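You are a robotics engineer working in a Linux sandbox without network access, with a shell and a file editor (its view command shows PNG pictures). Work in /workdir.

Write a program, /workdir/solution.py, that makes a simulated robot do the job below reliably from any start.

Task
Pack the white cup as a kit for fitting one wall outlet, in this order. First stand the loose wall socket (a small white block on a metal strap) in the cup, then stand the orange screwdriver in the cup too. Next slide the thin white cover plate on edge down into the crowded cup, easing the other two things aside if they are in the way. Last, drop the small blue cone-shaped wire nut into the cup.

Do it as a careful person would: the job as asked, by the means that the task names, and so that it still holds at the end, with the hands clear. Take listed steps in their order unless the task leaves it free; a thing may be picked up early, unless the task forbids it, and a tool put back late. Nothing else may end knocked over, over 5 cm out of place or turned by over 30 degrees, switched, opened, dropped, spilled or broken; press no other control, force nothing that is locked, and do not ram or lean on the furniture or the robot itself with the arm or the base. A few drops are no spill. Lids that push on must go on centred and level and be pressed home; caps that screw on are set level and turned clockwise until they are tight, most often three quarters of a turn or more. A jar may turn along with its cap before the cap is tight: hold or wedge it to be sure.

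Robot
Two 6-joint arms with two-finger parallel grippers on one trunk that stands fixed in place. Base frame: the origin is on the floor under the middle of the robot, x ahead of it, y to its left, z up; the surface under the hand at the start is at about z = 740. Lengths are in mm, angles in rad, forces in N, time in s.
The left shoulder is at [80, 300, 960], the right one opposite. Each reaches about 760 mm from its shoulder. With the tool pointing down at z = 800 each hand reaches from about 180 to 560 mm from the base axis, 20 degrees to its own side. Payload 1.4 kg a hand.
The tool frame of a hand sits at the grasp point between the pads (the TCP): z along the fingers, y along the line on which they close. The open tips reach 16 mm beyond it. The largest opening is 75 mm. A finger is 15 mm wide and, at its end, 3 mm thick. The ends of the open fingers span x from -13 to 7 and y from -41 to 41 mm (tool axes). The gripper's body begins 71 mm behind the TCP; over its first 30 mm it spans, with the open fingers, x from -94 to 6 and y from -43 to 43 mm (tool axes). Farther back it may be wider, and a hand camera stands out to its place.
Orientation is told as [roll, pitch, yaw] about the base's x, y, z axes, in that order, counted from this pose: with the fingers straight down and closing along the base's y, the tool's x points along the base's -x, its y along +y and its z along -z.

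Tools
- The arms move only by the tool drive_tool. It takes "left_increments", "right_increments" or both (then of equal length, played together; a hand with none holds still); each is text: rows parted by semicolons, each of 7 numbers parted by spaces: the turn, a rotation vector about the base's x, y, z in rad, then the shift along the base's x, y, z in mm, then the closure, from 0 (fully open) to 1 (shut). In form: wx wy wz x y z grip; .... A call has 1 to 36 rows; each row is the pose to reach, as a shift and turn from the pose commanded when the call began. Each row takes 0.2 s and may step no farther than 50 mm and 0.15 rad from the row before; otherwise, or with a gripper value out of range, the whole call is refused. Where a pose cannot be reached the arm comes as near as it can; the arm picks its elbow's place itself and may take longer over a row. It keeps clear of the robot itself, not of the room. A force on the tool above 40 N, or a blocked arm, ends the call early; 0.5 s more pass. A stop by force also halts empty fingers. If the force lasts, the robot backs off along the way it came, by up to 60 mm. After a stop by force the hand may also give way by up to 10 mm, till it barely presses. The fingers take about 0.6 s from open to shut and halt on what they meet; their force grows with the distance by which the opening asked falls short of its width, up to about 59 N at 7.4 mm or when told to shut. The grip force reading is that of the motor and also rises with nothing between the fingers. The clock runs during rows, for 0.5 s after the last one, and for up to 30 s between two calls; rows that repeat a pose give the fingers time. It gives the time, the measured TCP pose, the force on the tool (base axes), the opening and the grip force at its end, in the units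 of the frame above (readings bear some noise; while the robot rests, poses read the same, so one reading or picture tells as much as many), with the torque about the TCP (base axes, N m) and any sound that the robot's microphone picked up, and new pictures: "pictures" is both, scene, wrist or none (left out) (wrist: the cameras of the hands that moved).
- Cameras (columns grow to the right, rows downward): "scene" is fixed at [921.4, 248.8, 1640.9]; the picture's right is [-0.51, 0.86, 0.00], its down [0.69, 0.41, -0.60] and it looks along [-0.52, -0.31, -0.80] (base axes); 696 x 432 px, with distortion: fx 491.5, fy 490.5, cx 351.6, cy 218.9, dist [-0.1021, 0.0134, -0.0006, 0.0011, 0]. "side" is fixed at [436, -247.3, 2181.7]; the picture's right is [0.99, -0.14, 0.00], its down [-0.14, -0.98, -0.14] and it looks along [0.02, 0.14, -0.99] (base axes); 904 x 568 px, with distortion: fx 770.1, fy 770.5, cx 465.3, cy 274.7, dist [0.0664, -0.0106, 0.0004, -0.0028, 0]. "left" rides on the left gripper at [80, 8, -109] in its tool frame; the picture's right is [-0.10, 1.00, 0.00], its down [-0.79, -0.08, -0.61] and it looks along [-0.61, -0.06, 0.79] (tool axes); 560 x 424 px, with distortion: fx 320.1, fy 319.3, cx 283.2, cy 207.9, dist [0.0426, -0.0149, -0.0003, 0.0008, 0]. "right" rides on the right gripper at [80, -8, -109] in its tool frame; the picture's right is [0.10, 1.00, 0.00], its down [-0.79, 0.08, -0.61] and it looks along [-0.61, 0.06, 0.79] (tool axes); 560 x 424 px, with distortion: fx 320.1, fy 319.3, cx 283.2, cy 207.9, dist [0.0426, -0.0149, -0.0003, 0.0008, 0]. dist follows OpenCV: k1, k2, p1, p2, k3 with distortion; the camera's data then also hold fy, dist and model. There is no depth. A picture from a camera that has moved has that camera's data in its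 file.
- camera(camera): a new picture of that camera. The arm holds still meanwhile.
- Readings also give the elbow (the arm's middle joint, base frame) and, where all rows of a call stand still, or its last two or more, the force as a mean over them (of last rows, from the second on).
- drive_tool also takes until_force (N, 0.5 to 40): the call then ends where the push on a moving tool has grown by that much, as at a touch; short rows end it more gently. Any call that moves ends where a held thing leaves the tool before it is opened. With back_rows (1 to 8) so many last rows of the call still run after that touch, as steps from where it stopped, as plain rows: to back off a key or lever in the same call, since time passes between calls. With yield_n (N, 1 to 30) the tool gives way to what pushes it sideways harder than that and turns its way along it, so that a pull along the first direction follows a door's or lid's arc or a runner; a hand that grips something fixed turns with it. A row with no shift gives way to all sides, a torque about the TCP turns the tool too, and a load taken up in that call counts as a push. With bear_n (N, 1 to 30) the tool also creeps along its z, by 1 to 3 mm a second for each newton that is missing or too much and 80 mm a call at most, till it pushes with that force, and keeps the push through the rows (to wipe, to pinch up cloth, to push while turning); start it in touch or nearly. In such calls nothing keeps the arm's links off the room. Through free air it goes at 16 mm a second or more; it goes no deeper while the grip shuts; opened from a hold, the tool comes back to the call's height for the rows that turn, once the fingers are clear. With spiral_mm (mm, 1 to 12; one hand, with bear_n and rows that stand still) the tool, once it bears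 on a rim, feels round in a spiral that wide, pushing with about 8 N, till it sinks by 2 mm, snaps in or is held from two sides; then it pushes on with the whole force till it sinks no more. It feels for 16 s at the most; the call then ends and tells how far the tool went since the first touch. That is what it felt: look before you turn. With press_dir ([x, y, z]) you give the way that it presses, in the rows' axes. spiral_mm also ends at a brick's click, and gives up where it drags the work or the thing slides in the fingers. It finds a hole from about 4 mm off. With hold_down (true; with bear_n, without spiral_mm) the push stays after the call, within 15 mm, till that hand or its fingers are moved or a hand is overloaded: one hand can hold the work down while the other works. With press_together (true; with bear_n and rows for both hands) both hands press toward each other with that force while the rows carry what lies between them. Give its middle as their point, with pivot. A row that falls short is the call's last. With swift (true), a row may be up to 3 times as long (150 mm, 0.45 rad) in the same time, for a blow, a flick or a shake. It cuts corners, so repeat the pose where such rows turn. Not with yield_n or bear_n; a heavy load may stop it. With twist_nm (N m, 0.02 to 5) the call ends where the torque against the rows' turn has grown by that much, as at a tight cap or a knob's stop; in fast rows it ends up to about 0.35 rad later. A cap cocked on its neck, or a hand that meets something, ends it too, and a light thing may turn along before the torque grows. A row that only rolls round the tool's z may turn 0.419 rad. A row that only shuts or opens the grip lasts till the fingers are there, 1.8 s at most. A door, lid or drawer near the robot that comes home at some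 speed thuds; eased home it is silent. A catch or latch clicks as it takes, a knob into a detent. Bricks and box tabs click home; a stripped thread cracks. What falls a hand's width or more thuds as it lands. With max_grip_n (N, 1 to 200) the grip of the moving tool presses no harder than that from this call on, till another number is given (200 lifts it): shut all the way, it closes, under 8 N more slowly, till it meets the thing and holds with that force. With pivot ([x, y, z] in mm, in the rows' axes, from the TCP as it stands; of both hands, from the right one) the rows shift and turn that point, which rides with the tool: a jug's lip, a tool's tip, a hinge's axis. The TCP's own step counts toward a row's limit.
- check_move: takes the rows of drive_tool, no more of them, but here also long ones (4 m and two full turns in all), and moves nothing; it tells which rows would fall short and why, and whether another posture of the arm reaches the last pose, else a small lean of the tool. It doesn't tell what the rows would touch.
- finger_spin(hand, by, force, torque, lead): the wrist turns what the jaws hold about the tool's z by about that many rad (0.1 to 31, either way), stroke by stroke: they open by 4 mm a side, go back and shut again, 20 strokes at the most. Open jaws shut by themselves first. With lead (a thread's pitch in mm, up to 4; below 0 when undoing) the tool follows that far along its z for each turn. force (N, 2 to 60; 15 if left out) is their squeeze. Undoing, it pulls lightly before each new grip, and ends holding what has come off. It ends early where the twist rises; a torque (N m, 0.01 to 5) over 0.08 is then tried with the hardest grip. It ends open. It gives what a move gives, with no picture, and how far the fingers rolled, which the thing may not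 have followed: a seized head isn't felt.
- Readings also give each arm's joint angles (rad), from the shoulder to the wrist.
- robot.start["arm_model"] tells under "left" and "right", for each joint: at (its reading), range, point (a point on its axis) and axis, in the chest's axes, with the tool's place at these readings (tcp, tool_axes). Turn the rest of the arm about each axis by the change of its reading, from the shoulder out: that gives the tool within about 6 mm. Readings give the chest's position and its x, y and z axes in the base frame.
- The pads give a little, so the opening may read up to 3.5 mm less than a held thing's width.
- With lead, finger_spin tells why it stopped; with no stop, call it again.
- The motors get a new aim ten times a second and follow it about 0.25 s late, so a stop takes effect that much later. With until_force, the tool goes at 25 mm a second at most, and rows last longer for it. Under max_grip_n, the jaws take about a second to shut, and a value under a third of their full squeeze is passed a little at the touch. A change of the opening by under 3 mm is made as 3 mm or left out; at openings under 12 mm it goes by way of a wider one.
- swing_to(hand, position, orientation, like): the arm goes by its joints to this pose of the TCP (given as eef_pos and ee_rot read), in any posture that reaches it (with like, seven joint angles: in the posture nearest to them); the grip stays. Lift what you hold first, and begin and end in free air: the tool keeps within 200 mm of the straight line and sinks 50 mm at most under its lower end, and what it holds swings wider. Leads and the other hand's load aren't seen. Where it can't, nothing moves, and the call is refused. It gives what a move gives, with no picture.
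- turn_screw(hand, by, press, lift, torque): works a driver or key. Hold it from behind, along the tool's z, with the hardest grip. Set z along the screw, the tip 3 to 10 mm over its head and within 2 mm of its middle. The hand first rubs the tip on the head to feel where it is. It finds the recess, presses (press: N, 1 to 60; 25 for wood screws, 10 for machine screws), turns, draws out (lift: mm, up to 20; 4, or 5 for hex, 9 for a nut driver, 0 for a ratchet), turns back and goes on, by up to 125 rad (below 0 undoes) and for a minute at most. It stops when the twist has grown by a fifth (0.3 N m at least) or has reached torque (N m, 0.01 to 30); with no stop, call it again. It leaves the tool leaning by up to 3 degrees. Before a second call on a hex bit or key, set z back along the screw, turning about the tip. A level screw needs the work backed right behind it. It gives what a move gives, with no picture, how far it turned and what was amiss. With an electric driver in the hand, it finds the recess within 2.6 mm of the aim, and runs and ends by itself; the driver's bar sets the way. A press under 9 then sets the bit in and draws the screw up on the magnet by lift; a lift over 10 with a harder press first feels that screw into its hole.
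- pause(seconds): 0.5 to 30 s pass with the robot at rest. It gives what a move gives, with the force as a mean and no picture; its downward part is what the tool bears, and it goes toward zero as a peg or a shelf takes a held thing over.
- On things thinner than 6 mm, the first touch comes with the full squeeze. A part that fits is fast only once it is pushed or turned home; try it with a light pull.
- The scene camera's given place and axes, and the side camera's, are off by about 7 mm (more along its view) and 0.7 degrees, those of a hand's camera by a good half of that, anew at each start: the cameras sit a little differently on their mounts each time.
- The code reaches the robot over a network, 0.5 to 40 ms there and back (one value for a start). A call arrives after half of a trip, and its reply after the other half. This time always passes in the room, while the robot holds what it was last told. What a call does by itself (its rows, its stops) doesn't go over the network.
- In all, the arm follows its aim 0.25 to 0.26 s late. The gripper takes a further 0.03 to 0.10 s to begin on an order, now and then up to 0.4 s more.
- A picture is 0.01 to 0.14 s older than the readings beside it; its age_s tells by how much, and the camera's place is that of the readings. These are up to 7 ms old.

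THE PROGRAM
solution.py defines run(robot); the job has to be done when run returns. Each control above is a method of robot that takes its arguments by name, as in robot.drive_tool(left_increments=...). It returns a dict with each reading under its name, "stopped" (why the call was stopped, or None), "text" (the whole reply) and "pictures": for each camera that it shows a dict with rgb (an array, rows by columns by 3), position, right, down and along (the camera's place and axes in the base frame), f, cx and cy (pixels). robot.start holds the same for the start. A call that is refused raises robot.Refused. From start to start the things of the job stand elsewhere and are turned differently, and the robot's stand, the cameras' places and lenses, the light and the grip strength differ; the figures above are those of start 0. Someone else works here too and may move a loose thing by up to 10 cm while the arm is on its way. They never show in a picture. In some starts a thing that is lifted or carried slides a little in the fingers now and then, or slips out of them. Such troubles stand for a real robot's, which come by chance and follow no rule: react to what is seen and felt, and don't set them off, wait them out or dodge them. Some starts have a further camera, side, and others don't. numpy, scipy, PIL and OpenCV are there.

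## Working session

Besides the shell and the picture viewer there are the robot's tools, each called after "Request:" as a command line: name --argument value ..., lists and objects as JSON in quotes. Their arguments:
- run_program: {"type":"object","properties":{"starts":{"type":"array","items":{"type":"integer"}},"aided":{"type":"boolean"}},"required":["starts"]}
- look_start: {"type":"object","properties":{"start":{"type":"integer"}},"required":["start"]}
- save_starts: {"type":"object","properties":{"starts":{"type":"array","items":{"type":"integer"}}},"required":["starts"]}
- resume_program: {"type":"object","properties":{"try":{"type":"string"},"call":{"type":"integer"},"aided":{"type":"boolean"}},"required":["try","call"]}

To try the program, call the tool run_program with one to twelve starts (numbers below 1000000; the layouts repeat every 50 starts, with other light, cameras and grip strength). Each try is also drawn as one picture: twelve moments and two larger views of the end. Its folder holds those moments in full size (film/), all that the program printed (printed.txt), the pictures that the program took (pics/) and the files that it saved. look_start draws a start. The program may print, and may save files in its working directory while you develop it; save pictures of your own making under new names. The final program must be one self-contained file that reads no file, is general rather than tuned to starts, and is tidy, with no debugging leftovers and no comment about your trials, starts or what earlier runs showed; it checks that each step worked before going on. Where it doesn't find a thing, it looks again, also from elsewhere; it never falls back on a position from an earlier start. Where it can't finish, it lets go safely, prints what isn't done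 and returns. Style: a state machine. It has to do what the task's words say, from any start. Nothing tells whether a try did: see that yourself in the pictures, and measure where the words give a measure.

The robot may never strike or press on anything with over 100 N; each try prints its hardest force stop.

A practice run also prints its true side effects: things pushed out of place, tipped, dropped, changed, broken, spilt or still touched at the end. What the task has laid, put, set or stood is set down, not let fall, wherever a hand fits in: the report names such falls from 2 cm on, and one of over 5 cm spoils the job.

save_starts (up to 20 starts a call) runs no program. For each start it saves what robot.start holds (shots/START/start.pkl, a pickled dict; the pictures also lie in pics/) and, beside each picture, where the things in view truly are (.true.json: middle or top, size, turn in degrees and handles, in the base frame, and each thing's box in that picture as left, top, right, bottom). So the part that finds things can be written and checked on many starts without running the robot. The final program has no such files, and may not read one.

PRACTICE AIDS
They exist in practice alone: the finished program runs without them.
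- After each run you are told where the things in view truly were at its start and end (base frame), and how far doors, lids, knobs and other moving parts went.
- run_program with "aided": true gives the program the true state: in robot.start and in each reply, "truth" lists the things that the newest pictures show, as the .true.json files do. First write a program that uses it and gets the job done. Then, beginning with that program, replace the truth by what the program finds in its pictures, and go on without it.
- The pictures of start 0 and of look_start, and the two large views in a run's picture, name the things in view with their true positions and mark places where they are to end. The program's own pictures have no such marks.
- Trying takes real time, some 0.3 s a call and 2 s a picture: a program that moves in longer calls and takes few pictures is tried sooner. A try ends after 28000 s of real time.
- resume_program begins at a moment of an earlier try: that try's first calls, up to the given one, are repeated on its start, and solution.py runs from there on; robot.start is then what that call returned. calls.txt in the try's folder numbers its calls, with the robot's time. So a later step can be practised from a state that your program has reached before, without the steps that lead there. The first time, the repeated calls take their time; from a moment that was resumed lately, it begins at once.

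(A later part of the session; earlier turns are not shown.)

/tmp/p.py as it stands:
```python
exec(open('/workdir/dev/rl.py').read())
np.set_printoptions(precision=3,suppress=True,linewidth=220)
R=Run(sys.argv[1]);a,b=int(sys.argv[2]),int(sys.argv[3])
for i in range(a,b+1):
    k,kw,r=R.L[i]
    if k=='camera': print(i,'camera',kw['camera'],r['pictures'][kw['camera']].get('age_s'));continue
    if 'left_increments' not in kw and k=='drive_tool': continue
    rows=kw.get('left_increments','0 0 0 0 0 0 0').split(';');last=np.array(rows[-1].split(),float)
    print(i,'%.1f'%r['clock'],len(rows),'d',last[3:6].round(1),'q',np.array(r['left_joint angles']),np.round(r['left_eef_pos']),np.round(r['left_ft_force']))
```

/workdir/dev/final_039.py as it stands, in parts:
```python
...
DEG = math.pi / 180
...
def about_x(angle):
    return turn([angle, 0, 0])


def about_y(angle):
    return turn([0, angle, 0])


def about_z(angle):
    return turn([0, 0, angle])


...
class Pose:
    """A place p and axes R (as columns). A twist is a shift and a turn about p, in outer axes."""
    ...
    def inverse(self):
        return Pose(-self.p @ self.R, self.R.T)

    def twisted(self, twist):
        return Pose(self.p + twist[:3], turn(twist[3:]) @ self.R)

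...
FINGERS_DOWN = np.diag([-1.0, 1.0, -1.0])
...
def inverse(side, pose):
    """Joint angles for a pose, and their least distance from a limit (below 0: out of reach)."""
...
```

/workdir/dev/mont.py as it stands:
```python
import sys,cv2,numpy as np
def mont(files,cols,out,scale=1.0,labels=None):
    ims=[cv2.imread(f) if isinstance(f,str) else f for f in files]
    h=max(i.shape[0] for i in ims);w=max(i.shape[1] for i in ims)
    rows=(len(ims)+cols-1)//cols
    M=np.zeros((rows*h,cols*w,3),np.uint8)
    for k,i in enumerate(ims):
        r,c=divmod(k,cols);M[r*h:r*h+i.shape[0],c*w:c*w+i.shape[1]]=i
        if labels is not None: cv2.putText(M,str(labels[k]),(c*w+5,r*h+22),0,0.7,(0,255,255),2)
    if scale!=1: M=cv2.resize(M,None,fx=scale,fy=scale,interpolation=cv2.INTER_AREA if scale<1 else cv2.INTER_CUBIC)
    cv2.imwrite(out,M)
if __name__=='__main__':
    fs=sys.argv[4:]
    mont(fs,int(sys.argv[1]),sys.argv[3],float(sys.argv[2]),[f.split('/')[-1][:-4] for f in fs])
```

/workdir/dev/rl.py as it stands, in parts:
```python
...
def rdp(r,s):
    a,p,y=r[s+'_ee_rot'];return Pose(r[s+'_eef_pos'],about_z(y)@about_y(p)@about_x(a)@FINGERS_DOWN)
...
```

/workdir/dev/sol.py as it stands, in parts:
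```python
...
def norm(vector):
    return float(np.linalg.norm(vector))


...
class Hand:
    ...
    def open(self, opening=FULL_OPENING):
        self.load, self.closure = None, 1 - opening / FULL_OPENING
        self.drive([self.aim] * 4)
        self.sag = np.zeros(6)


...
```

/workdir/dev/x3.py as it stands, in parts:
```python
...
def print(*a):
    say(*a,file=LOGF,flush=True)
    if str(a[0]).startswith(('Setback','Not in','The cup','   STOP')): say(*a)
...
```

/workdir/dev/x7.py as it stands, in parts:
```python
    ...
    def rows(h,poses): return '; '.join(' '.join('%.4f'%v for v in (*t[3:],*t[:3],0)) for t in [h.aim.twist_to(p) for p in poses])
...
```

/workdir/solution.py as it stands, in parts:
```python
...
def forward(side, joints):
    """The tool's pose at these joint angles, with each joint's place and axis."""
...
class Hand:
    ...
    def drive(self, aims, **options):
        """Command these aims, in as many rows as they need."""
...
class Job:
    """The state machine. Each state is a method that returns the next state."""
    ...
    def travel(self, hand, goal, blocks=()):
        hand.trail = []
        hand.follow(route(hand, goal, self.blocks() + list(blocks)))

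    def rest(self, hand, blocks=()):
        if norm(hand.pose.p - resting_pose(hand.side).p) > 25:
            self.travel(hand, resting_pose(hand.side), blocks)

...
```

```bash
cd /workdir; cat > /tmp/osc.py <<'E'
exec(open('/workdir/dev/rl.py').read())
import glob,os
out=[]
for d in sorted(glob.glob('/workdir/runs/0[234]*_start*')):
    n=os.path.basename(d)
    if not os.path.exists(d+'/log.pkl') or n[:3] not in ('026','027','028','031','035','037','038','041'): continue
    L=pickle.load(open(d+'/log.pkl','rb'));last=L[0][2]
    for i in range(1,len(L)):
        k,kw,r=L[i]
        if k=='drive_tool':
            s='left' if 'left_increments' in kw else 'right';rows=kw[s+'_increments'].split(';');v=np.array(rows[-1].split(),float)[3:6]
            if len(rows)<=2 and norm(v)<25 and s+'_eef_pos' in last:
                out.append((n,i,s,r[s+'_joint angles'][3],r[s+'_joint angles'][1],norm(np.array(r[s+'_eef_pos'])-last[s+'_eef_pos']-v),r[s+'_eef_pos'][2]))
        if 'left_eef_pos' in r: last=r
A=np.array([o[3:] for o in out])
for lo in np.arange(.2,2.4,.1):
    m=(A[:,0]>=lo)&(A[:,0]<lo+.1)
    if m.any(): print('%.1f n %4d med %.2f p90 %.2f max %.2f'%(lo,m.sum(),*np.percentile(A[m,2],[50,90,100])))
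for o in sorted(out,key=lambda o:-o[5])[:45]: print(o[:5],'%.1f'%o[5],o[6])
E
python3 /tmp/osc.py
```

```text
0.2 n    3 med 14.83 p90 24.39 max 26.78
0.3 n    4 med 3.76 p90 9.51 max 10.82
0.4 n    5 med 3.87 p90 8.33 max 11.10
0.5 n    7 med 12.82 p90 23.36 max 23.37
0.6 n   26 med 4.83 p90 12.65 max 20.32
0.7 n   27 med 5.39 p90 14.11 max 16.11
0.8 n   58 med 2.64 p90 11.10 max 13.41
0.9 n  136 med 3.42 p90 12.24 max 19.25
1.0 n  132 med 3.58 p90 13.22 max 22.27
1.1 n  126 med 3.02 p90 11.75 max 16.90
1.2 n  120 med 3.23 p90 13.74 max 25.43
1.3 n  127 med 2.91 p90 10.76 max 16.44
1.4 n  163 med 3.03 p90 13.90 max 23.07
1.5 n  220 med 3.59 p90 12.76 max 18.19
1.6 n  186 med 3.65 p90 13.84 max 22.31
1.7 n  298 med 3.51 p90 11.59 max 18.53
1.8 n  243 med 5.10 p90 13.06 max 21.61
1.9 n  342 med 4.11 p90 11.40 max 22.40
2.0 n  280 med 4.64 p90 11.80 max 21.25
2.1 n  201 med 5.28 p90 11.18 max 17.74
2.2 n  193 med 6.09 p90 11.74 max 18.91
2.3 n  134 med 5.67 p90 11.20 max 16.20
('041_start40', 26, 'left', 0.29, 1.443) 26.8 769.9
('026_start0', 94, 'left', 1.229, 0.77) 25.4 1047.1
('041_start40', 21, 'left', 0.529, 1.3) 23.4 783.8
('041_start40', 19, 'left', 0.531, 1.255) 23.3 804.9
('037_start2024', 93, 'left', 1.457, 0.541) 23.1 1048.2
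('028_start24', 100, 'left', 1.478, 0.529) 23.0 1049.8
('027_start10', 26, 'left', 1.955, 0.358) 22.4 978.3
('035_start1007', 75, 'left', 1.415, 0.581) 22.4 1025.5
('035_start1001', 95, 'left', 1.665, 0.429) 22.3 1037.0
('038_start3014', 98, 'left', 1.63, 0.424) 22.3 1052.5
('031_start32', 67, 'left', 1.072, 0.766) 22.3 1008.9
('028_start19', 75, 'left', 1.456, 0.59) 22.0 1059.3
('031_start38', 64, 'left', 1.695, 0.415) 22.0 956.0
('026_start5', 95, 'left', 1.862, 0.26) 21.6 1053.1
('028_start23', 74, 'left', 2.005, 0.145) 21.3 1034.9
('038_start3002', 183, 'left', 1.864, 0.539) 20.8 899.5
('027_start10', 78, 'left', 1.887, 0.23) 20.5 1041.6
('027_start10', 126, 'left', 1.96, 0.23) 20.5 987.7
('038_start3005', 96, 'left', 1.894, 0.248) 20.3 1054.5
('041_start40', 68, 'left', 0.686, 1.051) 20.3 966.1
('027_start14', 89, 'left', 1.625, 0.429) 20.2 1047.7
('035_start1007', 77, 'left', 1.44, 0.588) 20.1 1010.9
('027_start1', 99, 'left', 1.614, 0.428) 19.9 1041.5
('028_start19', 77, 'left', 1.464, 0.597) 19.8 1050.8
('035_start1022', 26, 'left', 2.025, 0.286) 19.8 962.8
('028_start21', 27, 'left', 1.491, 0.546) 19.8 994.8
('035_start1001', 97, 'left', 1.669, 0.436) 19.7 1027.4
('035_start1010', 28, 'left', 1.944, 0.375) 19.7 978.9
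('027_start8', 73, 'left', 1.618, 0.403) 19.6 1033.5
('038_start3026', 194, 'left', 1.0, 1.018) 19.2 899.8
('035_start1025', 79, 'left', 2.084, 0.08) 19.2 1043.8
('026_start0', 96, 'left', 1.253, 0.778) 19.1 1031.6
('037_start2006', 95, 'left', 2.21, -0.073) 18.9 1048.2
('035_start1022', 78, 'left', 2.021, 0.166) 18.7 1022.6
('037_start2003', 89, 'left', 2.053, 0.106) 18.7 1039.7
('028_start20', 91, 'left', 1.63, 0.386) 18.6 1045.6
('035_start1028', 45, 'left', 1.998, 0.185) 18.6 983.2
('038_start3011', 121, 'left', 1.77, 0.339) 18.5 1024.4
('037_start2015', 28, 'left', 1.881, 0.346) 18.5 981.1
('026_start5', 47, 'left', 1.716, 0.398) 18.5 992.0
('028_start29', 108, 'left', 1.801, 0.283) 18.3 1048.3
('031_start39', 142, 'left', 1.848, 0.304) 18.3 988.5
('027_start12', 27, 'left', 1.531, 0.511) 18.2 974.7
('038_start3014', 51, 'left', 1.51, 0.801) 18.2 874.8
('035_start1019', 94, 'left', 1.47, 0.571) 18.2 1050.3
```

```bash
cd /workdir; cat > dev/probe.py <<'E'


def run(robot):
    np.set_printoptions(precision=1, suppress=True, linewidth=220)
    job = Job(robot)
    hand = job.left
    job.rest(job.right)
    for elbow, lift in ((0.35, 1.22), (0.55, 1.1), (0.8, 0.95), (1.1, 0.78), (1.5, 0.55)):
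        job.rest(hand)
        goal = forward('left', np.array([0.0, lift, elbow, 1.2, 1.5, -0.3]))[0]
        job.travel(hand, goal)
        out = [hand.read.p]
        for _ in range(7):
            hand.drive([hand.aim])
            out.append(hand.read.p)
        out = np.array(out)
        print(elbow, goal.p, 'z', out[:, 2] - out[-1, 2], 'x', out[:, 0] - out[-1, 0], 'off', out[-1] - goal.p)
E
(cat dev/final_039.py; cat dev/probe.py) > solution.py
```

```text
(no output)
```

Request:
run_program --starts '[40,3]' --aided true

```text
start 40: the program ran to its end; ended at 80 s after 46 calls; force stops 0; side effects: none; picture: runs/042_start40/film.png
truly, at the start (base frame, mm): unfitted wall receptacle middle [556.0, 185.0, 752.0], turned 52.0 degrees; wash cup top [649.0, -63.0, 744.0], turned 159.0 degrees; cross screwdriver middle [377.0, -385.0, 755.0], turned 33.0 degrees; outlet cover plate middle [504.0, 31.0, 743.0], turned -58.0 degrees; wire nut middle [603.0, 71.0, 752.0], turned -16.0 degrees; pendulum lock middle [539.0, -390.0, 787.0], turned to -0.0 degrees (shut 0.0, open 44.0); laser level switch middle [574.0, -389.0, 841.0], turned to -0.0 degrees (shut 0.0, open 44.0); laser level middle [580.0, -400.0, 787.0], turned -75.0 degrees; flagging tape middle [510.0, -140.0, 755.0], turned -90.0 degrees; wire nut middle [654.0, 374.0, 755.0], turned -97.0 degrees; stud finder middle [420.0, -580.0, 756.0], turned 70.0 degrees; wire nut middle [682.0, 342.0, 755.0], turned -87.0 degrees; wire nut middle [654.0, 469.0, 755.0], turned -180.0 degrees; stud finder switch middle [405.0, -620.0, 778.0], turned to -0.0 degrees (shut 0.0, open 44.0); wire nut middle [710.0, 311.0, 755.0], turned -171.0 degrees; wire nut middle [682.0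, 438.0, 755.0], turned -175.0 degrees
truly, at the end (base frame, mm): unfitted wall receptacle middle [556.0, 185.0, 752.0], turned 52.0 degrees; wash cup top [649.0, -63.0, 744.0], turned 159.0 degrees; cross screwdriver middle [377.0, -385.0, 755.0], turned 33.0 degrees; outlet cover plate middle [504.0, 31.0, 743.0], turned -58.0 degrees; wire nut middle [603.0, 71.0, 752.0], turned -16.0 degrees; wire nut middle [654.0, 374.0, 755.0], turned -97.0 degrees; laser level switch middle [574.0, -389.0, 841.0], turned to -0.0 degrees (shut 0.0, open 44.0); wire nut middle [682.0, 342.0, 755.0], turned -87.0 degrees; pendulum lock middle [539.0, -390.0, 787.0], turned to -0.0 degrees (shut 0.0, open 44.0); wire nut middle [654.0, 469.0, 755.0], turned -180.0 degrees; wire nut middle [682.0, 438.0, 755.0], turned -175.0 degrees; wire nut middle [710.0, 311.0, 755.0], turned -171.0 degrees; stud finder middle [420.0, -580.0, 756.0], turned 70.0 degrees; wire nut middle [682.0, 469.0, 755.0], turned -88.0 degrees; parts tray middle [710.0, 390.0, 754.0], turned -90.0 degrees; wire nut middle [710.0, 406.0, 755.0], turned -173.0 degrees
truly, parts that move: pendulum lock turns from 0 (shut) to 44 (open) degrees: -0 at the start, -0 to -0 on the way, -0 at the end; laser level switch turns from 0 (shut) to 44 (open) degrees: -0 at the start, -0 to -0 on the way, -0 at the end; stud finder switch turns from 0 (shut) to 44 (open) degrees: -0 at the start, -0 to -0 on the way, -0 at the end
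0.35 [620.5 324.7 873. ] z [2.6 2.1 0.1 0.1 0.1 0.1 0.  0. ] x [-0.1  1.1 -0.3  0.1  0.1  0.   0.   0. ] off [-0.5 -1.5 -2.3]
0.55 [592.7 324.7 879.2] z [4.  0.4 0.3 0.2 0.2 0.1 0.  0. ] x [2.6 0.1 0.1 0.1 0.  0.  0.  0. ] off [-0.2 -1.8  5.7]
0.8 [550.8 324.7 886.3] z [0.1 0.1 0.1 0.1 0.  0.  0.  0. ] x [-0.1 -0.1 -0.1 -0.1 -0.1  0.   0.   0. ] off [-2.6 -1.   5.2]
1.1 [490.1 324.7 889.2] z [0. 0. 0. 0. 0. 0. 0. 0.] x [-0.1 -0.1 -0.1 -0.1  0.   0.   0.   0. ] off [-1.8 -0.2  1.3]
1.5 [395.4 324.7 892.3] z [-0.1 -0.1 -0.1  0.   0.   0.   0.   0. ] x [-0.3 -0.3 -0.2 -0.2 -0.1 -0.1 -0.1  0. ] off [-2.  -0.4 -0.7]

start 3: the program ran to its end; ended at 79 s after 46 calls; force stops 0; side effects: none; picture: runs/042_start3/film.png
truly, at the start (base frame, mm): unfitted wall receptacle middle [539.0, 317.0, 752.0], turned 72.0 degrees; wash cup top [559.0, 162.0, 744.0], turned 48.0 degrees; cross screwdriver middle [402.0, -210.0, 755.0], turned 152.0 degrees; outlet cover plate middle [376.0, 163.0, 743.0], turned -119.0 degrees; wire nut middle [357.0, 253.0, 752.0], turned 148.0 degrees; pendulum lock middle [539.0, -340.0, 787.0], turned to -0.0 degrees (shut 0.0, open 44.0); laser level switch middle [574.0, -339.0, 841.0], turned to -0.0 degrees (shut 0.0, open 44.0); laser level middle [580.0, -350.0, 787.0], turned -75.0 degrees; stud finder middle [420.0, -530.0, 756.0], turned 70.0 degrees; stud finder switch middle [405.0, -570.0, 778.0], turned to -0.0 degrees (shut 0.0, open 44.0); electrical box middle [580.0, -530.0, 775.0], turned -40.0 degrees; flagging tape middle [460.0, -7.0, 755.0], turned -90.0 degrees; nine-volt battery middle [650.0, 600.0, 748.0], turned -77.0 degrees; wire nut middle [654.0, 519.0, 755.0], turned -180.0 degrees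; battery cover middle [666.0, 710.0, 778.0], turned to -0.0 degrees (shut 0.0, open 110.0)
truly, at the end (base frame, mm): unfitted wall receptacle middle [539.0, 317.0, 752.0], turned 72.0 degrees; wash cup top [559.0, 162.0, 744.0], turned 48.0 degrees; cross screwdriver middle [402.0, -210.0, 755.0], turned 152.0 degrees; outlet cover plate middle [376.0, 163.0, 743.0], turned -119.0 degrees; wire nut middle [357.0, 253.0, 752.0], turned 148.0 degrees; brush cup middle [559.0, 162.0, 795.0], turned 48.0 degrees; wire nut middle [654.0, 424.0, 755.0], turned -97.0 degrees; laser level switch middle [574.0, -339.0, 841.0], turned to -0.0 degrees (shut 0.0, open 44.0); stud finder middle [420.0, -530.0, 756.0], turned 70.0 degrees; pendulum lock middle [539.0, -340.0, 787.0], turned to -0.0 degrees (shut 0.0, open 44.0); stud finder switch middle [405.0, -570.0, 778.0], turned to -0.0 degrees (shut 0.0, open 44.0); wire nut middle [682.0, 392.0, 755.0], turned -87.0 degrees; wire nut middle [710.0, 361.0, 755.0], turned -171.0 degrees; wire nut middle [654.0, 519.0, 755.0], turned -180.0 degrees; laser level middle [580.0, -350.0, 787.0], turned -75.0 degrees; wire nut middle [682.0, 488.0, 755.0], turned -175.0 degrees
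truly, parts that move: pendulum lock turns from 0 (shut) to 44 (open) degrees: -0 at the start, -0 to -0 on the way, -0 at the end; laser level switch turns from 0 (shut) to 44 (open) degrees: -0 at the start, -0 to -0 on the way, -0 at the end; stud finder switch turns from 0 (shut) to 44 (open) degrees: -0 at the start, -0 to -0 on the way, -0 at the end; battery cover turns from 0 (shut) to 110 (open) degrees: -0 at the start, -0 to -0 on the way, -0 at the end
0.35 [620.5 324.7 873. ] z [ 0.2  0.1  0.1  0.1  0.1  0.  -0.3  0. ] x [-0.4 -0.4 -0.4 -0.4 -0.4 -0.4 -0.3  0. ] off [ 1.5 -1.2  6.7]
0.55 [592.7 324.7 879.2] z [0.4 0.1 0.1 0.1 0.1 0.  0.  0. ] x [ 0.  -0.1 -0.1 -0.1 -0.1  0.   0.   0. ] off [ 1.4 -0.4  4.6]
0.8 [550.8 324.7 886.3] z [0.1 0.1 0.1 0.1 0.1 0.1 0.  0. ] x [-0.1 -0.1 -0.1 -0.1 -0.1 -0.1  0.   0. ] off [ 0.3 -0.6  3.2]
1.1 [490.1 324.7 889.2] z [0.1 0.1 0.1 0.1 0.1 0.1 0.  0. ] x [-0.2 -0.2 -0.1 -0.1 -0.1 -0.1 -0.1  0. ] off [-1.7 -0.   0.8]
1.5 [395.4 324.7 892.3] z [0.2 0.  0.  0.  0.  0.  0.  0. ] x [-0.2 -0.1 -0.1 -0.1 -0.1  0.   0.   0. ] off [-1.8 -0.3 -1.8]
```

```bash
cd /workdir; cp dev/final_039.py solution.py; grep -n "stand_socket\|slide_plate\|stand_screw" -A9 runs/041_start40/trace.txt | cut -c1-200 | head -50; python3 /tmp/p.py 041_start40 62 78;  python3 /tmp/p.py 041_start40 150 180; awk '{print $1,$2,$4}' runs/039_start40/calls.txt | sed -n 135,200p | tr '\n' ';'
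```

```text
59: 72   142s stand_socket socket
60-      #75 h16 foot [ 9  2 16] mid [19  2 67] cup err [3.4 2. ]  | soc [17  5 69] t87
61-      #76 h-3 foot [13  2 -2] mid [23  2 49] cup err [1.7 1. ]  | soc [18  4 52] t87
62-      #76 down foot [13  2 -2] mid [23  2 49] cup err [1.7 1. ]  | soc [18  4 52] t87
63- 79   153s inspect socket
64-      #81 see cup 0.76/0.94  pre [-0.9 -1.8  1.7] err [ 3.8 -3.8]
65-      #81 see cup 0.76/0.94  pre [-2.5  1.5  1.5] err [ 3.6 -3.9]
66-      #81 inspect 0.62/0.27 mid [19.  4. 48.] lean [16. -1.] cup err [ 5.1 -1.5]  | soc [19  3 51] t86
67- 81   156s locate screwdriver
68-      #84 see screwdriver 0.78/0.92  pre [ -5.  -13.2  -9.4] err [-4.8 -1.4]
--
86:120   231s stand_screwdriver screwdriver
87-      #122 h14 foot [-8 21 13] mid [  5 -17 107] cup err [1.6 2.6]  | scr [  4 -16 104] t93 h[  7 -38 157] b-83 | soc [19  3 51] t86
88-      #123 h-1 foot [-8 28  3] mid [  6 -16  94] cup err [1.6 2.6]  | scr [  6 -15  92] t94 h[  9 -39 143] b-83 | soc [19  3 51] t86
89-      #124 down foot [-8 28  3] mid [  6 -15  94] cup err [1.6 2.6]  | scr [  6 -15  92] t94 h[  9 -39 143] b-83 | soc [19  3 51] t86
90-127   244s inspect screwdriver
91-      #129 see cup 0.60/0.89  pre [-5.9  2.5 -6.7] err [-4.9  4.9]
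92-      #129 see cup 0.61/0.89  pre [ 1.7 -1.1 -6. ] err [-4.5  4.5]
93-      #129 inspect 0.78/0.72 mid [  8. -16.  88.] lean [  4. -26.] cup err [-6.2  1.5]  | scr [  7 -16  89] t96 h[ 12 -43 138] b-80 | soc [19  3 51] t86
94-129   248s locate plate
95-      #131 see plate 0.82/1.00  pre [-12.3  -7.7   3.2] err [-0.7 -0.3]
--
111:150   291s slide_plate plate
112-      #153 h119 foot [ -8  -5 120] mid [ -9   6 176] cup err [1.4 2.9]  | pla [-11   4 177] t91 | scr [  7 -16  89] t96 h[ 12 -43 138] b-80 | soc [19  3 51] t86
113-      #154 h103 foot [ -9  -5 103] mid [ -9   5 159] cup err [1.4 2.9]  | pla [-11   4 160] t90 | scr [  7 -16  89] t96 h[ 12 -43 138] b-80 | soc [19  3 51] t86
114-      #155 h75 foot [-8 -3 75] mid [ -8  -3 132] cup err [0.3 4.7]  | pla [-10   0 133] t90 | scr [ 10 -14  88] t98 h[ 16 -41 138] b-78 | soc [19  5 51] t86
115-      #156 h48 foot [-6  0 50] mid [ -7   0 107] cup err [0.3 4.7]  | pla [-10  -1 107] t91 | scr [ 10 -14  88] t98 h[ 16 -41 138] b-78 | soc [19  5 51] t86
116-      #157 h25 foot [-4 -2 28] mid [-6 -1 85] cup err [-4.6  5.1]  | pla [-13   0  85] t92 | scr [  9 -15  88] t99 h[ 13 -42 138] b-81 | soc [20  3 51] t86
117-      #158 h3 foot [-1 -2  7] mid [-4 -2 64] cup err [-4.6  5.1]  | pla [-11   0  65] t93 | scr [  9 -15  89] t93 h[ 10 -44 138] b-88 | soc [20  3 51] t86
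118-      #159 down foot [-1 -2  8] mid [-3 -1 65] cup err [-4.6  5.1]  | pla [-11   0  65] t93 | scr [  9 -15  89] t93 h[ 10 -44 138] b-88 | soc [20  3 51] t86
119-162   311s inspect plate
120-      #164 see cup 0.67/0.93  pre [ 1.5 -6.  -2.3] err [0.7 0.8]
62 128.9 33 d [ 123.9 -268.1  149.3] q [0.529 0.848 0.    1.002 0.199 1.529 0.045] [628. -42. 975.] [-6.  4. -2.]
63 130.2 4 d [ 24.3 -15.  -16.8] q [0.531 1.045 0.    0.689 0.295 1.531 0.047] [656. -60. 966.] [-10.   6.  -2.]
64 131.0 1 d [ 2.3  4.  13.5] q [0.529 1.044 0.    0.688 0.293 1.532 0.047] [657. -58. 968.] [ 3. -3. -1.]
66 camera right 0.103
68 138.8 2 d [  1.    0.9 -21.6] q [0.503 1.051 0.    0.686 0.284 1.433 0.01 ] [659. -56. 966.] [ 0. -0.  2.]
69 139.5 1 d [-1.1 -2.9 -2.7] q [0.506 1.056 0.    0.702 0.274 1.435 0.002] [658. -57. 958.] [-2.  1. -0.]
70 140.2 1 d [2.  2.1 5.2] q [0.503 1.065 0.    0.684 0.284 1.433 0.002] [659. -56. 958.] [-9.  4. -3.]
71 141.2 1 d [-1.9 -2.7 14.1] q [0.504 1.054 0.    0.707 0.265 1.433 0.003] [659. -57. 958.] [-6.  3. -2.]
72 141.9 1 d [0.4 0.1 5.5] q [0.503 1.052 0.    0.691 0.279 1.433 0.003] [659. -56. 964.] [ 4. -3.  0.]
73 143.4 5 d [  2.2  -0.2 -66.1] q [0.504 1.089 0.    0.792 0.159 1.435 0.007] [661. -58. 917.] [ 2. -1.  1.]
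74 145.6 7 d [ 11.2  -2.2 -59.2] q [0.499 1.262 0.    0.691 0.117 1.429 0.003] [672. -60. 852.] [-15.   7.   2.]
75 146.3 1 d [-2.4 -2.7 10.2] q [0.503 1.255 0.    0.705 0.112 1.436 0.005] [670. -61. 852.] [-5.  3. -2.]
76 148.3 7 d [  3.5  -3.1 -33.1] q [0.503 1.332 0.    0.616 0.129 1.433 0.   ] [674. -64. 834.] [-6.  3.  0.]
77 149.2 2 d [0. 0. 0.] q [0.504 1.337 0.    0.607 0.129 1.435 0.   ] [674. -65. 834.] [-6.  4.  3.]
78 150.7 4 d [0. 0. 0.] q [0.503 1.337 0.    0.607 0.122 1.433 0.002] [676. -65. 835.] [-2.  1.  1.]
150 291.4 1 d [-2.5 -2.9 -3.2] q [0.525 0.84  0.    1.004 0.23  1.529 0.04 ] [625. -38. 974.] [-3.  1. -0.]
151 292.6 3 d [12.  15.6 -9.7] q [0.459 0.862 0.    1.005 0.209 1.403 0.164] [635. -22. 965.] [-0. -0.  2.]
152 293.3 1 d [ 1.8 -2.5  3.2] q [0.457 0.867 0.    1.005 0.199 1.388 0.175] [635. -25. 964.] [-5.  2. -1.]
153 294.4 3 d [ 8.7 -8.5 -1.1] q [0.461 0.932 0.    0.888 0.239 1.389 0.176] [646. -32. 966.] [-10.   5.  -0.]
154 296.0 5 d [ -0.4   0.2 -19.1] q [0.463 0.948 0.    0.92  0.202 1.391 0.176] [646. -33. 949.] [ 1. -1.  1.]
155 299.2 13 d [ -8.5 -14.1 -27.3] q [0.525 0.958 0.    0.997 0.119 1.52  0.051] [638. -48. 922.] [-2.  2.  0.]
156 301.1 7 d [  1.2   3.1 -27.6] q [ 0.524  0.974  0.     1.084 -0.003  1.522  0.047] [640. -46. 896.] [ 4. -3.  1.]
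157 303.1 7 d [ -1.4  -3.  -23.6] q [ 0.525  0.998  0.     1.147 -0.115  1.524  0.049] [640. -48. 874.] [ 5. -3.  0.]
158 305.4 9 d [  1.7  -1.1 -22. ] q [ 0.527  1.045  0.     1.15  -0.169  1.525  0.049] [642. -49. 853.] [-5.  2.  2.]
159 306.2 1 d [ 3.2 -2.2 13.2] q [ 0.525  1.047  0.     1.147 -0.168  1.524  0.049] [642. -49. 853.] [-8.  4.  1.]
160 307.1 2 d [0. 0. 0.] q [ 0.525  1.045  0.     1.147 -0.168  1.524  0.049] [642. -49. 853.] [-2.  1.  1.]
161 308.6 4 d [0. 0. 0.] q [ 0.525  1.045  0.     1.147 -0.168  1.522  0.049] [642. -49. 853.] [-3.  1.  1.]
162 311.2 10 d [-55.2  38.6  52.1] q [ 0.518  0.714  0.     1.566 -0.253  1.517  0.047] [588. -14. 901.] [ 5. -3. -2.]
163 314.2 12 d [-17.3   2.8   9.2] q [0.534 1.025 0.    0.606 0.883 1.546 0.042] [573. -10. 922.] [ 7. -3.  2.]
164 camera left 0.1
165 316.9 7 d [-18.  102.  -76.8] q [0.396 0.899 0.    1.138 0.674 1.555 0.056] [550.  90. 831.] [ 3. -2. -1.]
166 camera left 0.082
167 319.3 4 d [ 42.9 -11.3 -32.2] q [ 0.367  1.052  0.     0.955  0.614  1.464 -0.073] [594.  80. 812.] [0. 0. 1.]
168 camera left 0.088
169 320.6 3 d [ -1.1   1.3 -31.2] q [ 0.365  1.087  0.     0.988  0.545  1.464 -0.072] [596.  80. 787.] [0. 0. 2.]
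170 321.4 1 d [ 2.5 -0.5 -0.4] q [ 0.361  1.103  0.     0.981  0.546  1.461 -0.077] [595.  81. 781.] [-14.   5.   1.]
171 322.2 1 d [ 0.6 -3.9 10.8] q [ 0.365  1.098  0.     0.986  0.536  1.461 -0.075] [596.  79. 782.] [ 6. -3. -0.]
172 323.0 1 d [2.7 2.4 4.2] q [ 0.361  1.101  0.     0.976  0.546  1.461 -0.073] [596.  81. 783.] [-9.  3. -1.]
173 323.7 1 d [-1.7 -2.1 -0.4] q [ 0.363  1.098  0.     0.981  0.534  1.461 -0.073] [598.  79. 785.] [ 9. -4. -1.]
174 camera left 0.105
175 325.0 3 d [ -3.2   1.4 -34.5] q [ 0.367  1.131  0.     0.991  0.494  1.463 -0.073] [597.  78. 765.] [ 1. -1.  2.]
176 325.7 1 d [ 0.4  3.3 -2.6] q [ 0.363  1.133  0.     0.998  0.483  1.463 -0.073] [598.  80. 763.] [ 0. -1.  1.]
177 326.8 3 d [ -1.1  -2.6 -10. ] q [ 0.365  1.152  0.     1.011  0.457  1.463 -0.073] [596.  79. 751.] [-4.  1.  2.]
178 330.0 6 d [0. 0. 0.] q [ 0.365  1.155  0.     1.009  0.454  1.457 -0.077] [596.  78. 750.] [-4.  2.  2.]
179 331.5 5 d [ 5.5  0.7 75.2] q [ 0.361  1.059  0.     0.965  0.599  1.459 -0.075] [595.  81. 806.] [ 3. -2. -2.]
180 334.3 11 d [  24.1 -106.2   69.3] q [0.504 0.904 0.    1.14  0.093 1.51  0.035] [625. -26. 899.] [1. 1. 2.]
135 244.2 camera;136 248.0 drive_tool;137 248.0 camera;138 253.8 drive_tool;139 253.8 camera;140 255.8 drive_tool;141 255.8 camera;142 258.2 drive_tool;143 259.4 drive_tool;144 260.7 drive_tool;145 262.3 drive_tool;146 265.2 drive_tool;147 267.1 drive_tool;148 268.7 drive_tool;149 276.5 drive_tool;150 277.8 drive_tool;151 278.6 drive_tool;152 281.8 drive_tool;153 281.8 camera;154 285.4 drive_tool;155 286.1 drive_tool;156 286.9 drive_tool;157 287.6 drive_tool;158 288.4 drive_tool;159 289.1 drive_tool;160 290.4 drive_tool;161 291.1 drive_tool;162 291.9 drive_tool;163 292.6 drive_tool;164 293.8 drive_tool;165 294.5 drive_tool;166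 295.2 drive_tool;167 296.6 drive_tool;168 300.7 drive_tool;169 305.1 drive_tool;170 309.2 drive_tool;171 313.2 drive_tool;172 314.6 drive_tool;173 317.8 drive_tool;174 317.8 camera;175 321.4 drive_tool;176 322.1 drive_tool;177 322.9 drive_tool;178 323.6 drive_tool;179 324.3 drive_tool;180 325.5 drive_tool;181 326.2 drive_tool;182 327.0 drive_tool;183 327.8 drive_tool;184 328.5 drive_tool;185 329.6 drive_tool;186 330.4 drive_tool;187 331.7 drive_tool;188 335.9 drive_tool;189 339.2 drive_tool;190 343.8 drive_tool;191 347.8 drive_tool;192 349.1 drive_tool;193 352.4 drive_tool;194 352.4 camera;195 355.9 drive_tool;196 356.6 drive_tool;197 357.4 drive_tool;198 358.5 drive_tool;199 359.3 drive_tool;200 360.4 drive_tool;
```

```bash
cd /workdir; cat > solution.py <<'E'
import numpy as np
def run(robot):
    print({k: robot.start[k] for k in robot.start if k.startswith('left')})
    for c in ('left', 'side', 'scene'):
        try:
            r = robot.camera(camera=c)
        except robot.Refused:
            continue
        for t in r['truth']:
            if t['name'] in ('wash cup', 'brush cup', 'unfitted wall receptacle', 'cross screwdriver', 'outlet cover plate'):
                print(c, {k: v for k, v in t.items() if k != 'box'})
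E
```

```text
(no output)
```

Request:
resume_program --try "039_start40" --call 167 --aided true

```text
start 40: the program ran to its end; ended at 297 s after 3 calls; force stops 0; side effects: plate is still touched; picture: runs/043_start40/film.png
truly, at the start (base frame, mm): unfitted wall receptacle middle [556.0, 185.0, 752.0], turned 52.0 degrees; wash cup top [649.0, -63.0, 744.0], turned 159.0 degrees; cross screwdriver middle [377.0, -385.0, 755.0], turned 33.0 degrees; outlet cover plate middle [504.0, 31.0, 743.0], turned -58.0 degrees; wire nut middle [603.0, 71.0, 752.0], turned -16.0 degrees; pendulum lock middle [539.0, -390.0, 787.0], turned to -0.0 degrees (shut 0.0, open 44.0); laser level switch middle [574.0, -389.0, 841.0], turned to -0.0 degrees (shut 0.0, open 44.0); laser level middle [580.0, -400.0, 787.0], turned -75.0 degrees; flagging tape middle [510.0, -140.0, 755.0], turned -90.0 degrees; wire nut middle [654.0, 374.0, 755.0], turned -97.0 degrees; stud finder middle [420.0, -580.0, 756.0], turned 70.0 degrees; wire nut middle [682.0, 342.0, 755.0], turned -87.0 degrees; wire nut middle [654.0, 469.0, 755.0], turned -180.0 degrees; stud finder switch middle [405.0, -620.0, 778.0], turned to -0.0 degrees (shut 0.0, open 44.0); wire nut middle [710.0, 311.0, 755.0], turned -171.0 degrees; wire nut middle [682.0, 438.0, 755.0], turned -175.0 degrees
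truly, at the end (base frame, mm): unfitted wall receptacle middle [674.0, -69.0, 795.0], turned 57.0 degrees; wash cup top [654.0, -63.0, 744.0], turned 156.0 degrees; cross screwdriver middle [655.0, -81.0, 833.0], turned 64.0 degrees; outlet cover plate middle [650.0, -53.0, 913.0], turned 59.0 degrees; wire nut middle [603.0, 71.0, 752.0], turned -16.0 degrees; brush cup middle [654.0, -63.0, 795.0], turned 156.0 degrees; voltage pen switch middle [759.0, -27.0, 767.0], turned to -0.0 degrees (shut 0.0, open 44.0); water jug cap middle [850.0, -200.0, 993.0], turned -60.0 degrees; voltage pen middle [813.0, -18.0, 751.0], turned 10.0 degrees; flagging tape middle [510.0, -140.0, 755.0], turned -90.0 degrees; water jug middle [855.0, -209.0, 869.0], turned -60.0 degrees; laser level switch middle [574.0, -389.0, 841.0], turned to -0.0 degrees (shut 0.0, open 44.0); pendulum lock middle [539.0, -390.0, 787.0], turned to -0.0 degrees (shut 0.0, open 44.0); print button middle [900.0, 95.0, 792.0], slid to -0.0 (shut 0.0, open 3.0); stud finder middle [420.0, -580.0, 756.0], turned 70.0 degrees; stud finder switch middle [405.0, -620.0, 778.0], turned to -0.0 degrees (shut 0.0, open 44.0)
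truly, parts that move: pendulum lock turns from 0 (shut) to 44 (open) degrees: -0 at the start, -0 to -0 on the way, -0 at the end; laser level switch turns from 0 (shut) to 44 (open) degrees: -0 at the start, -0 to -0 on the way, -0 at the end; stud finder switch turns from 0 (shut) to 44 (open) degrees: -0 at the start, -0 to -0 on the way, -0 at the end; voltage pen switch turns from 0 (shut) to 44 (open) degrees: -0 at the start, -0 to -0 on the way, -0 at the end; print button slides from 0 (shut) to 3 (open) mm: -0 at the start, -0 to -0 on the way, -0 at the end; label dial turns from 0 (shut) to 120 (open) degrees: 0 at the start, 0 to 0 on the way, 0 at the end
{'left_eef_pos': [651.8, -29.9, 960.6], 'left_ee_rot': [-0.471, -1.028, -0.133], 'left_ft_force': [4.4, -1.4, 2.1], 'left_moment': [-0.01, 0.1, -0.01], 'left_opening': 69.0, 'left_finger_force': 30.2, 'left_joint angles': [0.45, 0.96, 0.0, 0.857, 0.243, 1.375, 0.166], 'left_elbow': [273.2, 197.1, 1111.1], "left joints allow a turn about the tool's z of": [2.269, -1.92]}
left {'name': 'unfitted wall receptacle', 'centre': [674.0, -69.0, 795.0], 'size': [33.0, 104.0, 25.0], 'yaw': 57.0, 'tilt': 86, 'foot_top_z': [743.0, 848.0]}
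left {'name': 'wash cup', 'top': [654.0, -63.0, 744.0], 'size': [55.0, 55.0], 'yaw': 156.0}
left {'name': 'cross screwdriver', 'centre': [655.0, -81.0, 833.0], 'size': [204.0, 34.0, 31.0], 'yaw': 64.0, 'tilt': 94, 'foot_top_z': [735.0, 931.0], 'handles': [[642.0, -106.0, 882.0]]}
left {'name': 'outlet cover plate', 'centre': [650.0, -53.0, 913.0], 'size': [70.0, 114.0, 6.0], 'yaw': 59.0, 'tilt': 91, 'foot_top_z': [851.0, 975.0]}
left {'name': 'brush cup', 'centre': [654.0, -63.0, 795.0], 'size': [90.0, 88.0, 110.0], 'yaw': 156.0, 'tilt': 0, 'foot_top_z': [740.0, 850.0]}
side {'name': 'unfitted wall receptacle', 'centre': [674.0, -69.0, 795.0], 'size': [33.0, 104.0, 25.0], 'yaw': 57.0, 'tilt': 86, 'foot_top_z': [743.0, 848.0]}
side {'name': 'cross screwdriver', 'centre': [655.0, -81.0, 833.0], 'size': [204.0, 34.0, 31.0], 'yaw': 64.0, 'tilt': 94, 'foot_top_z': [735.0, 931.0], 'handles': [[642.0, -106.0, 882.0]]}
side {'name': 'outlet cover plate', 'centre': [650.0, -53.0, 913.0], 'size': [70.0, 114.0, 6.0], 'yaw': 59.0, 'tilt': 91, 'foot_top_z': [851.0, 975.0]}
side {'name': 'brush cup', 'centre': [654.0, -63.0, 795.0], 'size': [90.0, 88.0, 110.0], 'yaw': 156.0, 'tilt': 0, 'foot_top_z': [740.0, 850.0]}
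scene {'name': 'unfitted wall receptacle', 'centre': [674.0, -69.0, 795.0], 'size': [33.0, 104.0, 25.0], 'yaw': 57.0, 'tilt': 86, 'foot_top_z': [743.0, 848.0]}
scene {'name': 'cross screwdriver', 'centre': [655.0, -81.0, 833.0], 'size': [204.0, 34.0, 31.0], 'yaw': 64.0, 'tilt': 94, 'foot_top_z': [735.0, 931.0], 'handles': [[642.0, -106.0, 882.0]]}
scene {'name': 'outlet cover plate', 'centre': [650.0, -53.0, 913.0], 'size': [70.0, 114.0, 6.0], 'yaw': 59.0, 'tilt': 91, 'foot_top_z': [851.0, 975.0]}
scene {'name': 'brush cup', 'centre': [654.0, -63.0, 795.0], 'size': [90.0, 88.0, 110.0], 'yaw': 156.0, 'tilt': 0, 'foot_top_z': [740.0, 850.0]}
```

```bash
cd /workdir; cp dev/final_039.py solution.py; cat > dev/fric.py <<'E'
exec(open('/workdir/dev/rl.py').read())
import glob,os
np.set_printoptions(precision=2,suppress=True,linewidth=220)
def series(L,side):
    """(aim joints, read joints, read joints before, rows, load) per call"""
    aim=rdp(L[0][2],side);prev=inverse(side,aim)[0];out=[]
    for i,(k,kw,r) in enumerate(L[1:],1):
        if k=='swing_to' and kw['hand']==side:
            a,p,y=kw['orientation'];aim=Pose(kw['position'],about_z(y)@about_y(p)@about_x(a)@FINGERS_DOWN);prev=inverse(side,rdp(r,side))[0]
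        if k=='drive_tool' and side+'_increments' in kw:
            rows=[np.array(x.split(),float) for x in kw[side+'_increments'].split(';')]
            aims=[inverse(side,aim.twisted(np.r_[v[3:6],v[:3]]))[0] for v in rows];a0=inverse(side,aim)[0]
            aim=aim.twisted(np.r_[rows[-1][3:6],rows[-1][:3]]);q=inverse(side,rdp(r,side))[0]
            if r['stopped'] or 'out of reach' in r['text']: aim=rdp(r,side)
            else: out.append((i,np.array([a0]+aims),q,prev,r[side+'_eef_pos'][2]))
            prev=q
    return out
if __name__=='__main__':
  for d in sorted(glob.glob('/workdir/runs/0[234]*_start*')):
    n=os.path.basename(d)
    if not os.path.exists(d+'/log.pkl') or n[:3] not in ('035','037','038','041'): continue
    L=pickle.load(open(d+'/log.pkl','rb'));S=series(L,'left');F=[];G=[];E=[]
    for j in range(6):
        X=[];Y=[]
        for i,A,q,prev,z in S:
            d_=A[-1,j]-A[max(0,len(A)-4),j]
            if z>800 and abs(d_)>1.2*DEG and abs(q[j]-prev[j])>.5*DEG: X.append([1,np.sign(d_)]);Y.append((A[-1,j]-q[j])/DEG)
        X=np.array(X);Y=np.array(Y);u=np.median(Y[X[:,1]>0]);w=np.median(Y[X[:,1]<0]);F.append((u-w)/2);G.append((u+w)/2);E.append(np.std(Y-X@[G[-1],F[-1]]))
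    print(n.ljust(14),'fric',np.array(F),'sag',np.array(G),'sd',np.array(E))
E
python3 dev/fric.py
```

```text
035_start1001  fric [0.11 0.7  0.48 0.5  0.27 0.3 ] sag [-0.07 -0.12 -0.14 -0.33  0.11 -0.01] sd [0.22 0.37 0.57 0.56 0.19 0.18]
035_start1004  fric [0.13 0.49 0.42 0.58 0.36 0.3 ] sag [-0.   -0.02 -0.08 -0.15  0.   -0.03] sd [0.12 0.23 0.26 0.38 0.28 0.16]
035_start1007  fric [0.24 0.59 0.39 0.48 0.49 0.32] sag [ 0.02 -0.   -0.05 -0.46 -0.06  0.1 ] sd [0.11 0.27 0.48 0.48 0.16 0.17]
035_start1010  fric [0.21 0.69 0.44 0.69 0.4  0.31] sag [ 0.04 -0.17 -0.03 -0.27 -0.2   0.16] sd [0.24 0.3  0.28 0.47 0.17 0.15]
035_start1013  fric [0.17 0.49 0.39 0.54 0.3  0.32] sag [-0.    0.02 -0.16 -0.2   0.17 -0.05] sd [0.09 0.2  0.16 0.45 0.12 0.16]
035_start1016  fric [0.14 0.66 0.45 0.55 0.35 0.46] sag [ 0.03  0.   -0.28  0.03  0.07  0.03] sd [0.14 0.21 0.23 0.45 0.23 0.19]
035_start1019  fric [0.24 0.59 0.59 0.43 0.48 0.47] sag [-0.06 -0.01 -0.23 -0.17  0.17 -0.01] sd [0.18 0.37 0.56 0.59 0.15 0.27]
035_start1022  fric [0.22 0.53 0.48 0.4  0.22 0.22] sag [ 0.01  0.04 -0.13 -0.02  0.   -0.07] sd [0.12 0.22 0.3  0.39 0.14 0.17]
035_start1025  fric [0.21 0.6  0.49 0.64 0.35 0.28] sag [-0.06 -0.12 -0.05 -0.24  0.11 -0.12] sd [0.1  0.21 0.21 0.45 0.16 0.16]
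035_start1028  fric [0.17 0.5  0.43 0.57 0.37 0.4 ] sag [-0.12 -0.06 -0.03 -0.18  0.1  -0.1 ] sd [0.21 0.27 0.32 0.41 0.33 0.16]
035_start1034  fric [0.27 0.55 0.45 0.51 0.46 0.28] sag [-0.01 -0.07 -0.14 -0.32 -0.01  0.04] sd [0.21 0.26 0.22 0.45 0.27 0.17]
035_start1037  fric [0.22 0.58 0.5  0.48 0.29 0.33] sag [-0.07 -0.01 -0.07 -0.03  0.15 -0.04] sd [0.15 0.23 0.28 0.37 0.16 0.17]
037_start1037  fric [0.21 0.56 0.48 0.63 0.34 0.43] sag [ 0.04 -0.01 -0.12 -0.34  0.03  0.16] sd [0.16 0.28 0.38 0.45 0.16 0.13]
037_start2000  fric [0.21 0.69 0.37 0.44 0.4  0.33] sag [-0.01 -0.28  0.13 -0.32  0.03  0.07] sd [0.16 0.43 0.69 0.64 0.21 0.14]
037_start2003  fric [0.21 0.64 0.49 0.6  0.22 0.37] sag [ 0.04 -0.06 -0.21 -0.11 -0.04  0.01] sd [0.14 0.3  0.31 0.36 0.16 0.16]
037_start2006  fric [0.23 0.51 0.48 0.57 0.29 0.24] sag [-0.08 -0.06 -0.18  0.02  0.12 -0.1 ] sd [0.16 0.23 0.24 0.47 0.25 0.19]
037_start2009  fric [0.21 0.6  0.42 0.53 0.33 0.33] sag [ 0.05 -0.02 -0.22 -0.08 -0.15 -0.03] sd [0.15 0.28 0.38 0.44 0.2  0.16]
037_start2012  fric [0.21 0.67 0.57 0.52 0.36 0.31] sag [ 0.01 -0.1  -0.04 -0.28 -0.    0.06] sd [0.1  0.23 0.23 0.39 0.14 0.21]
037_start2015  fric [0.38 0.63 0.61 0.46 0.48 0.26] sag [-0.07 -0.32 -0.09  0.22 -0.29  0.11] sd [0.27 0.38 0.41 0.64 0.39 0.21]
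037_start2018  fric [0.23 0.53 0.5  0.58 0.32 0.31] sag [-0.03 -0.06 -0.07 -0.18 -0.01 -0.01] sd [0.18 0.28 0.33 0.54 0.21 0.16]
037_start2021  fric [0.1  0.69 0.45 0.61 0.38 0.26] sag [-0.04 -0.01 -0.2  -0.18  0.02  0.07] sd [0.1  0.21 0.27 0.38 0.27 0.18]
037_start2024  fric [0.25 0.67 0.55 0.49 0.33 0.31] sag [ 0.01 -0.13 -0.17  0.03 -0.07 -0.03] sd [0.16 0.3  0.39 0.44 0.23 0.17]
037_start2027  fric [0.33 0.59 0.4  0.33 0.6  0.33] sag [ 0.1  -0.48  0.38 -0.42 -0.21  0.12] sd [0.24 0.34 0.64 0.54 0.27 0.19]
037_start2030  fric [0.37 0.55 0.38 0.55 0.28 0.32] sag [ 0.27 -0.52  0.3  -0.19 -0.3   0.04] sd [0.21 0.31 0.39 0.43 0.35 0.13]
038_start3002  fric [0.18 0.62 0.55 0.64 0.3  0.26] sag [ 0.01 -0.03 -0.2  -0.32  0.13  0.  ] sd [0.25 0.25 0.42 0.38 0.19 0.12]
038_start3005  fric [0.18 0.58 0.43 0.45 0.34 0.34] sag [ 0.03 -0.   -0.17 -0.21 -0.1   0.07] sd [0.12 0.24 0.28 0.46 0.25 0.18]
038_start3008  fric [0.12 0.58 0.49 0.77 0.31 0.28] sag [ 0.01 -0.01 -0.19 -0.2   0.04  0.08] sd [0.16 0.26 0.39 0.52 0.18 0.16]
038_start3011  fric [0.16 0.73 0.43 0.52 0.41 0.29] sag [ 0.03  0.02 -0.27 -0.17  0.01 -0.05] sd [0.14 0.31 0.27 0.44 0.18 0.18]
038_start3014  fric [0.14 0.64 0.46 0.4  0.6  0.23] sag [-0.01  0.1  -0.38  0.03  0.04 -0.03] sd [0.11 0.24 0.28 0.4  0.16 0.2 ]
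038_start3017  fric [0.18 0.61 0.49 0.51 0.36 0.35] sag [-0.06 -0.11 -0.06 -0.13  0.01  0.02] sd [0.14 0.25 0.28 0.42 0.17 0.14]
038_start3020  fric [0.29 0.61 0.49 0.66 0.37 0.33] sag [-0.04 -0.2  -0.23  0.09  0.06 -0.03] sd [0.16 0.25 0.33 0.48 0.23 0.16]
038_start3023  fric [0.18 0.62 0.44 0.57 0.48 0.3 ] sag [ 0.05  0.01 -0.18 -0.25  0.01  0.06] sd [0.11 0.2  0.2  0.5  0.15 0.11]
038_start3026  fric [0.16 0.58 0.45 0.5  0.39 0.28] sag [-0.04 -0.08 -0.05 -0.43  0.01 -0.04] sd [0.17 0.34 0.53 0.62 0.21 0.14]
038_start3029  fric [0.22 0.53 0.42 0.26 0.36 0.3 ] sag [ 0.04  0.12 -0.09  0.03 -0.04  0.  ] sd [0.19 0.35 0.41 0.34 0.17 0.21]
038_start3032  fric [0.22 0.74 0.4  0.56 0.49 0.39] sag [-0.04 -0.21 -0.1  -0.28  0.09 -0.02] sd [0.16 0.27 0.41 0.5  0.26 0.18]
038_start3035  fric [0.15 0.58 0.41 0.58 0.26 0.36] sag [-0.   -0.07 -0.13 -0.29  0.04  0.04] sd [0.16 0.27 0.37 0.48 0.23 0.12]
041_start40    fric [0.15 0.51 0.42 0.38 0.32 0.43] sag [-0.02 -0.01 -0.14  0.04 -0.01 -0.01] sd [0.15 0.7  0.99 0.8  0.17 0.19]
041_start45    fric [0.18 0.67 0.48 0.47 0.44 0.39] sag [-0.13 -0.08 -0.04 -0.28  0.18  0.08] sd [0.21 0.31 0.38 0.44 0.22 0.22]
```

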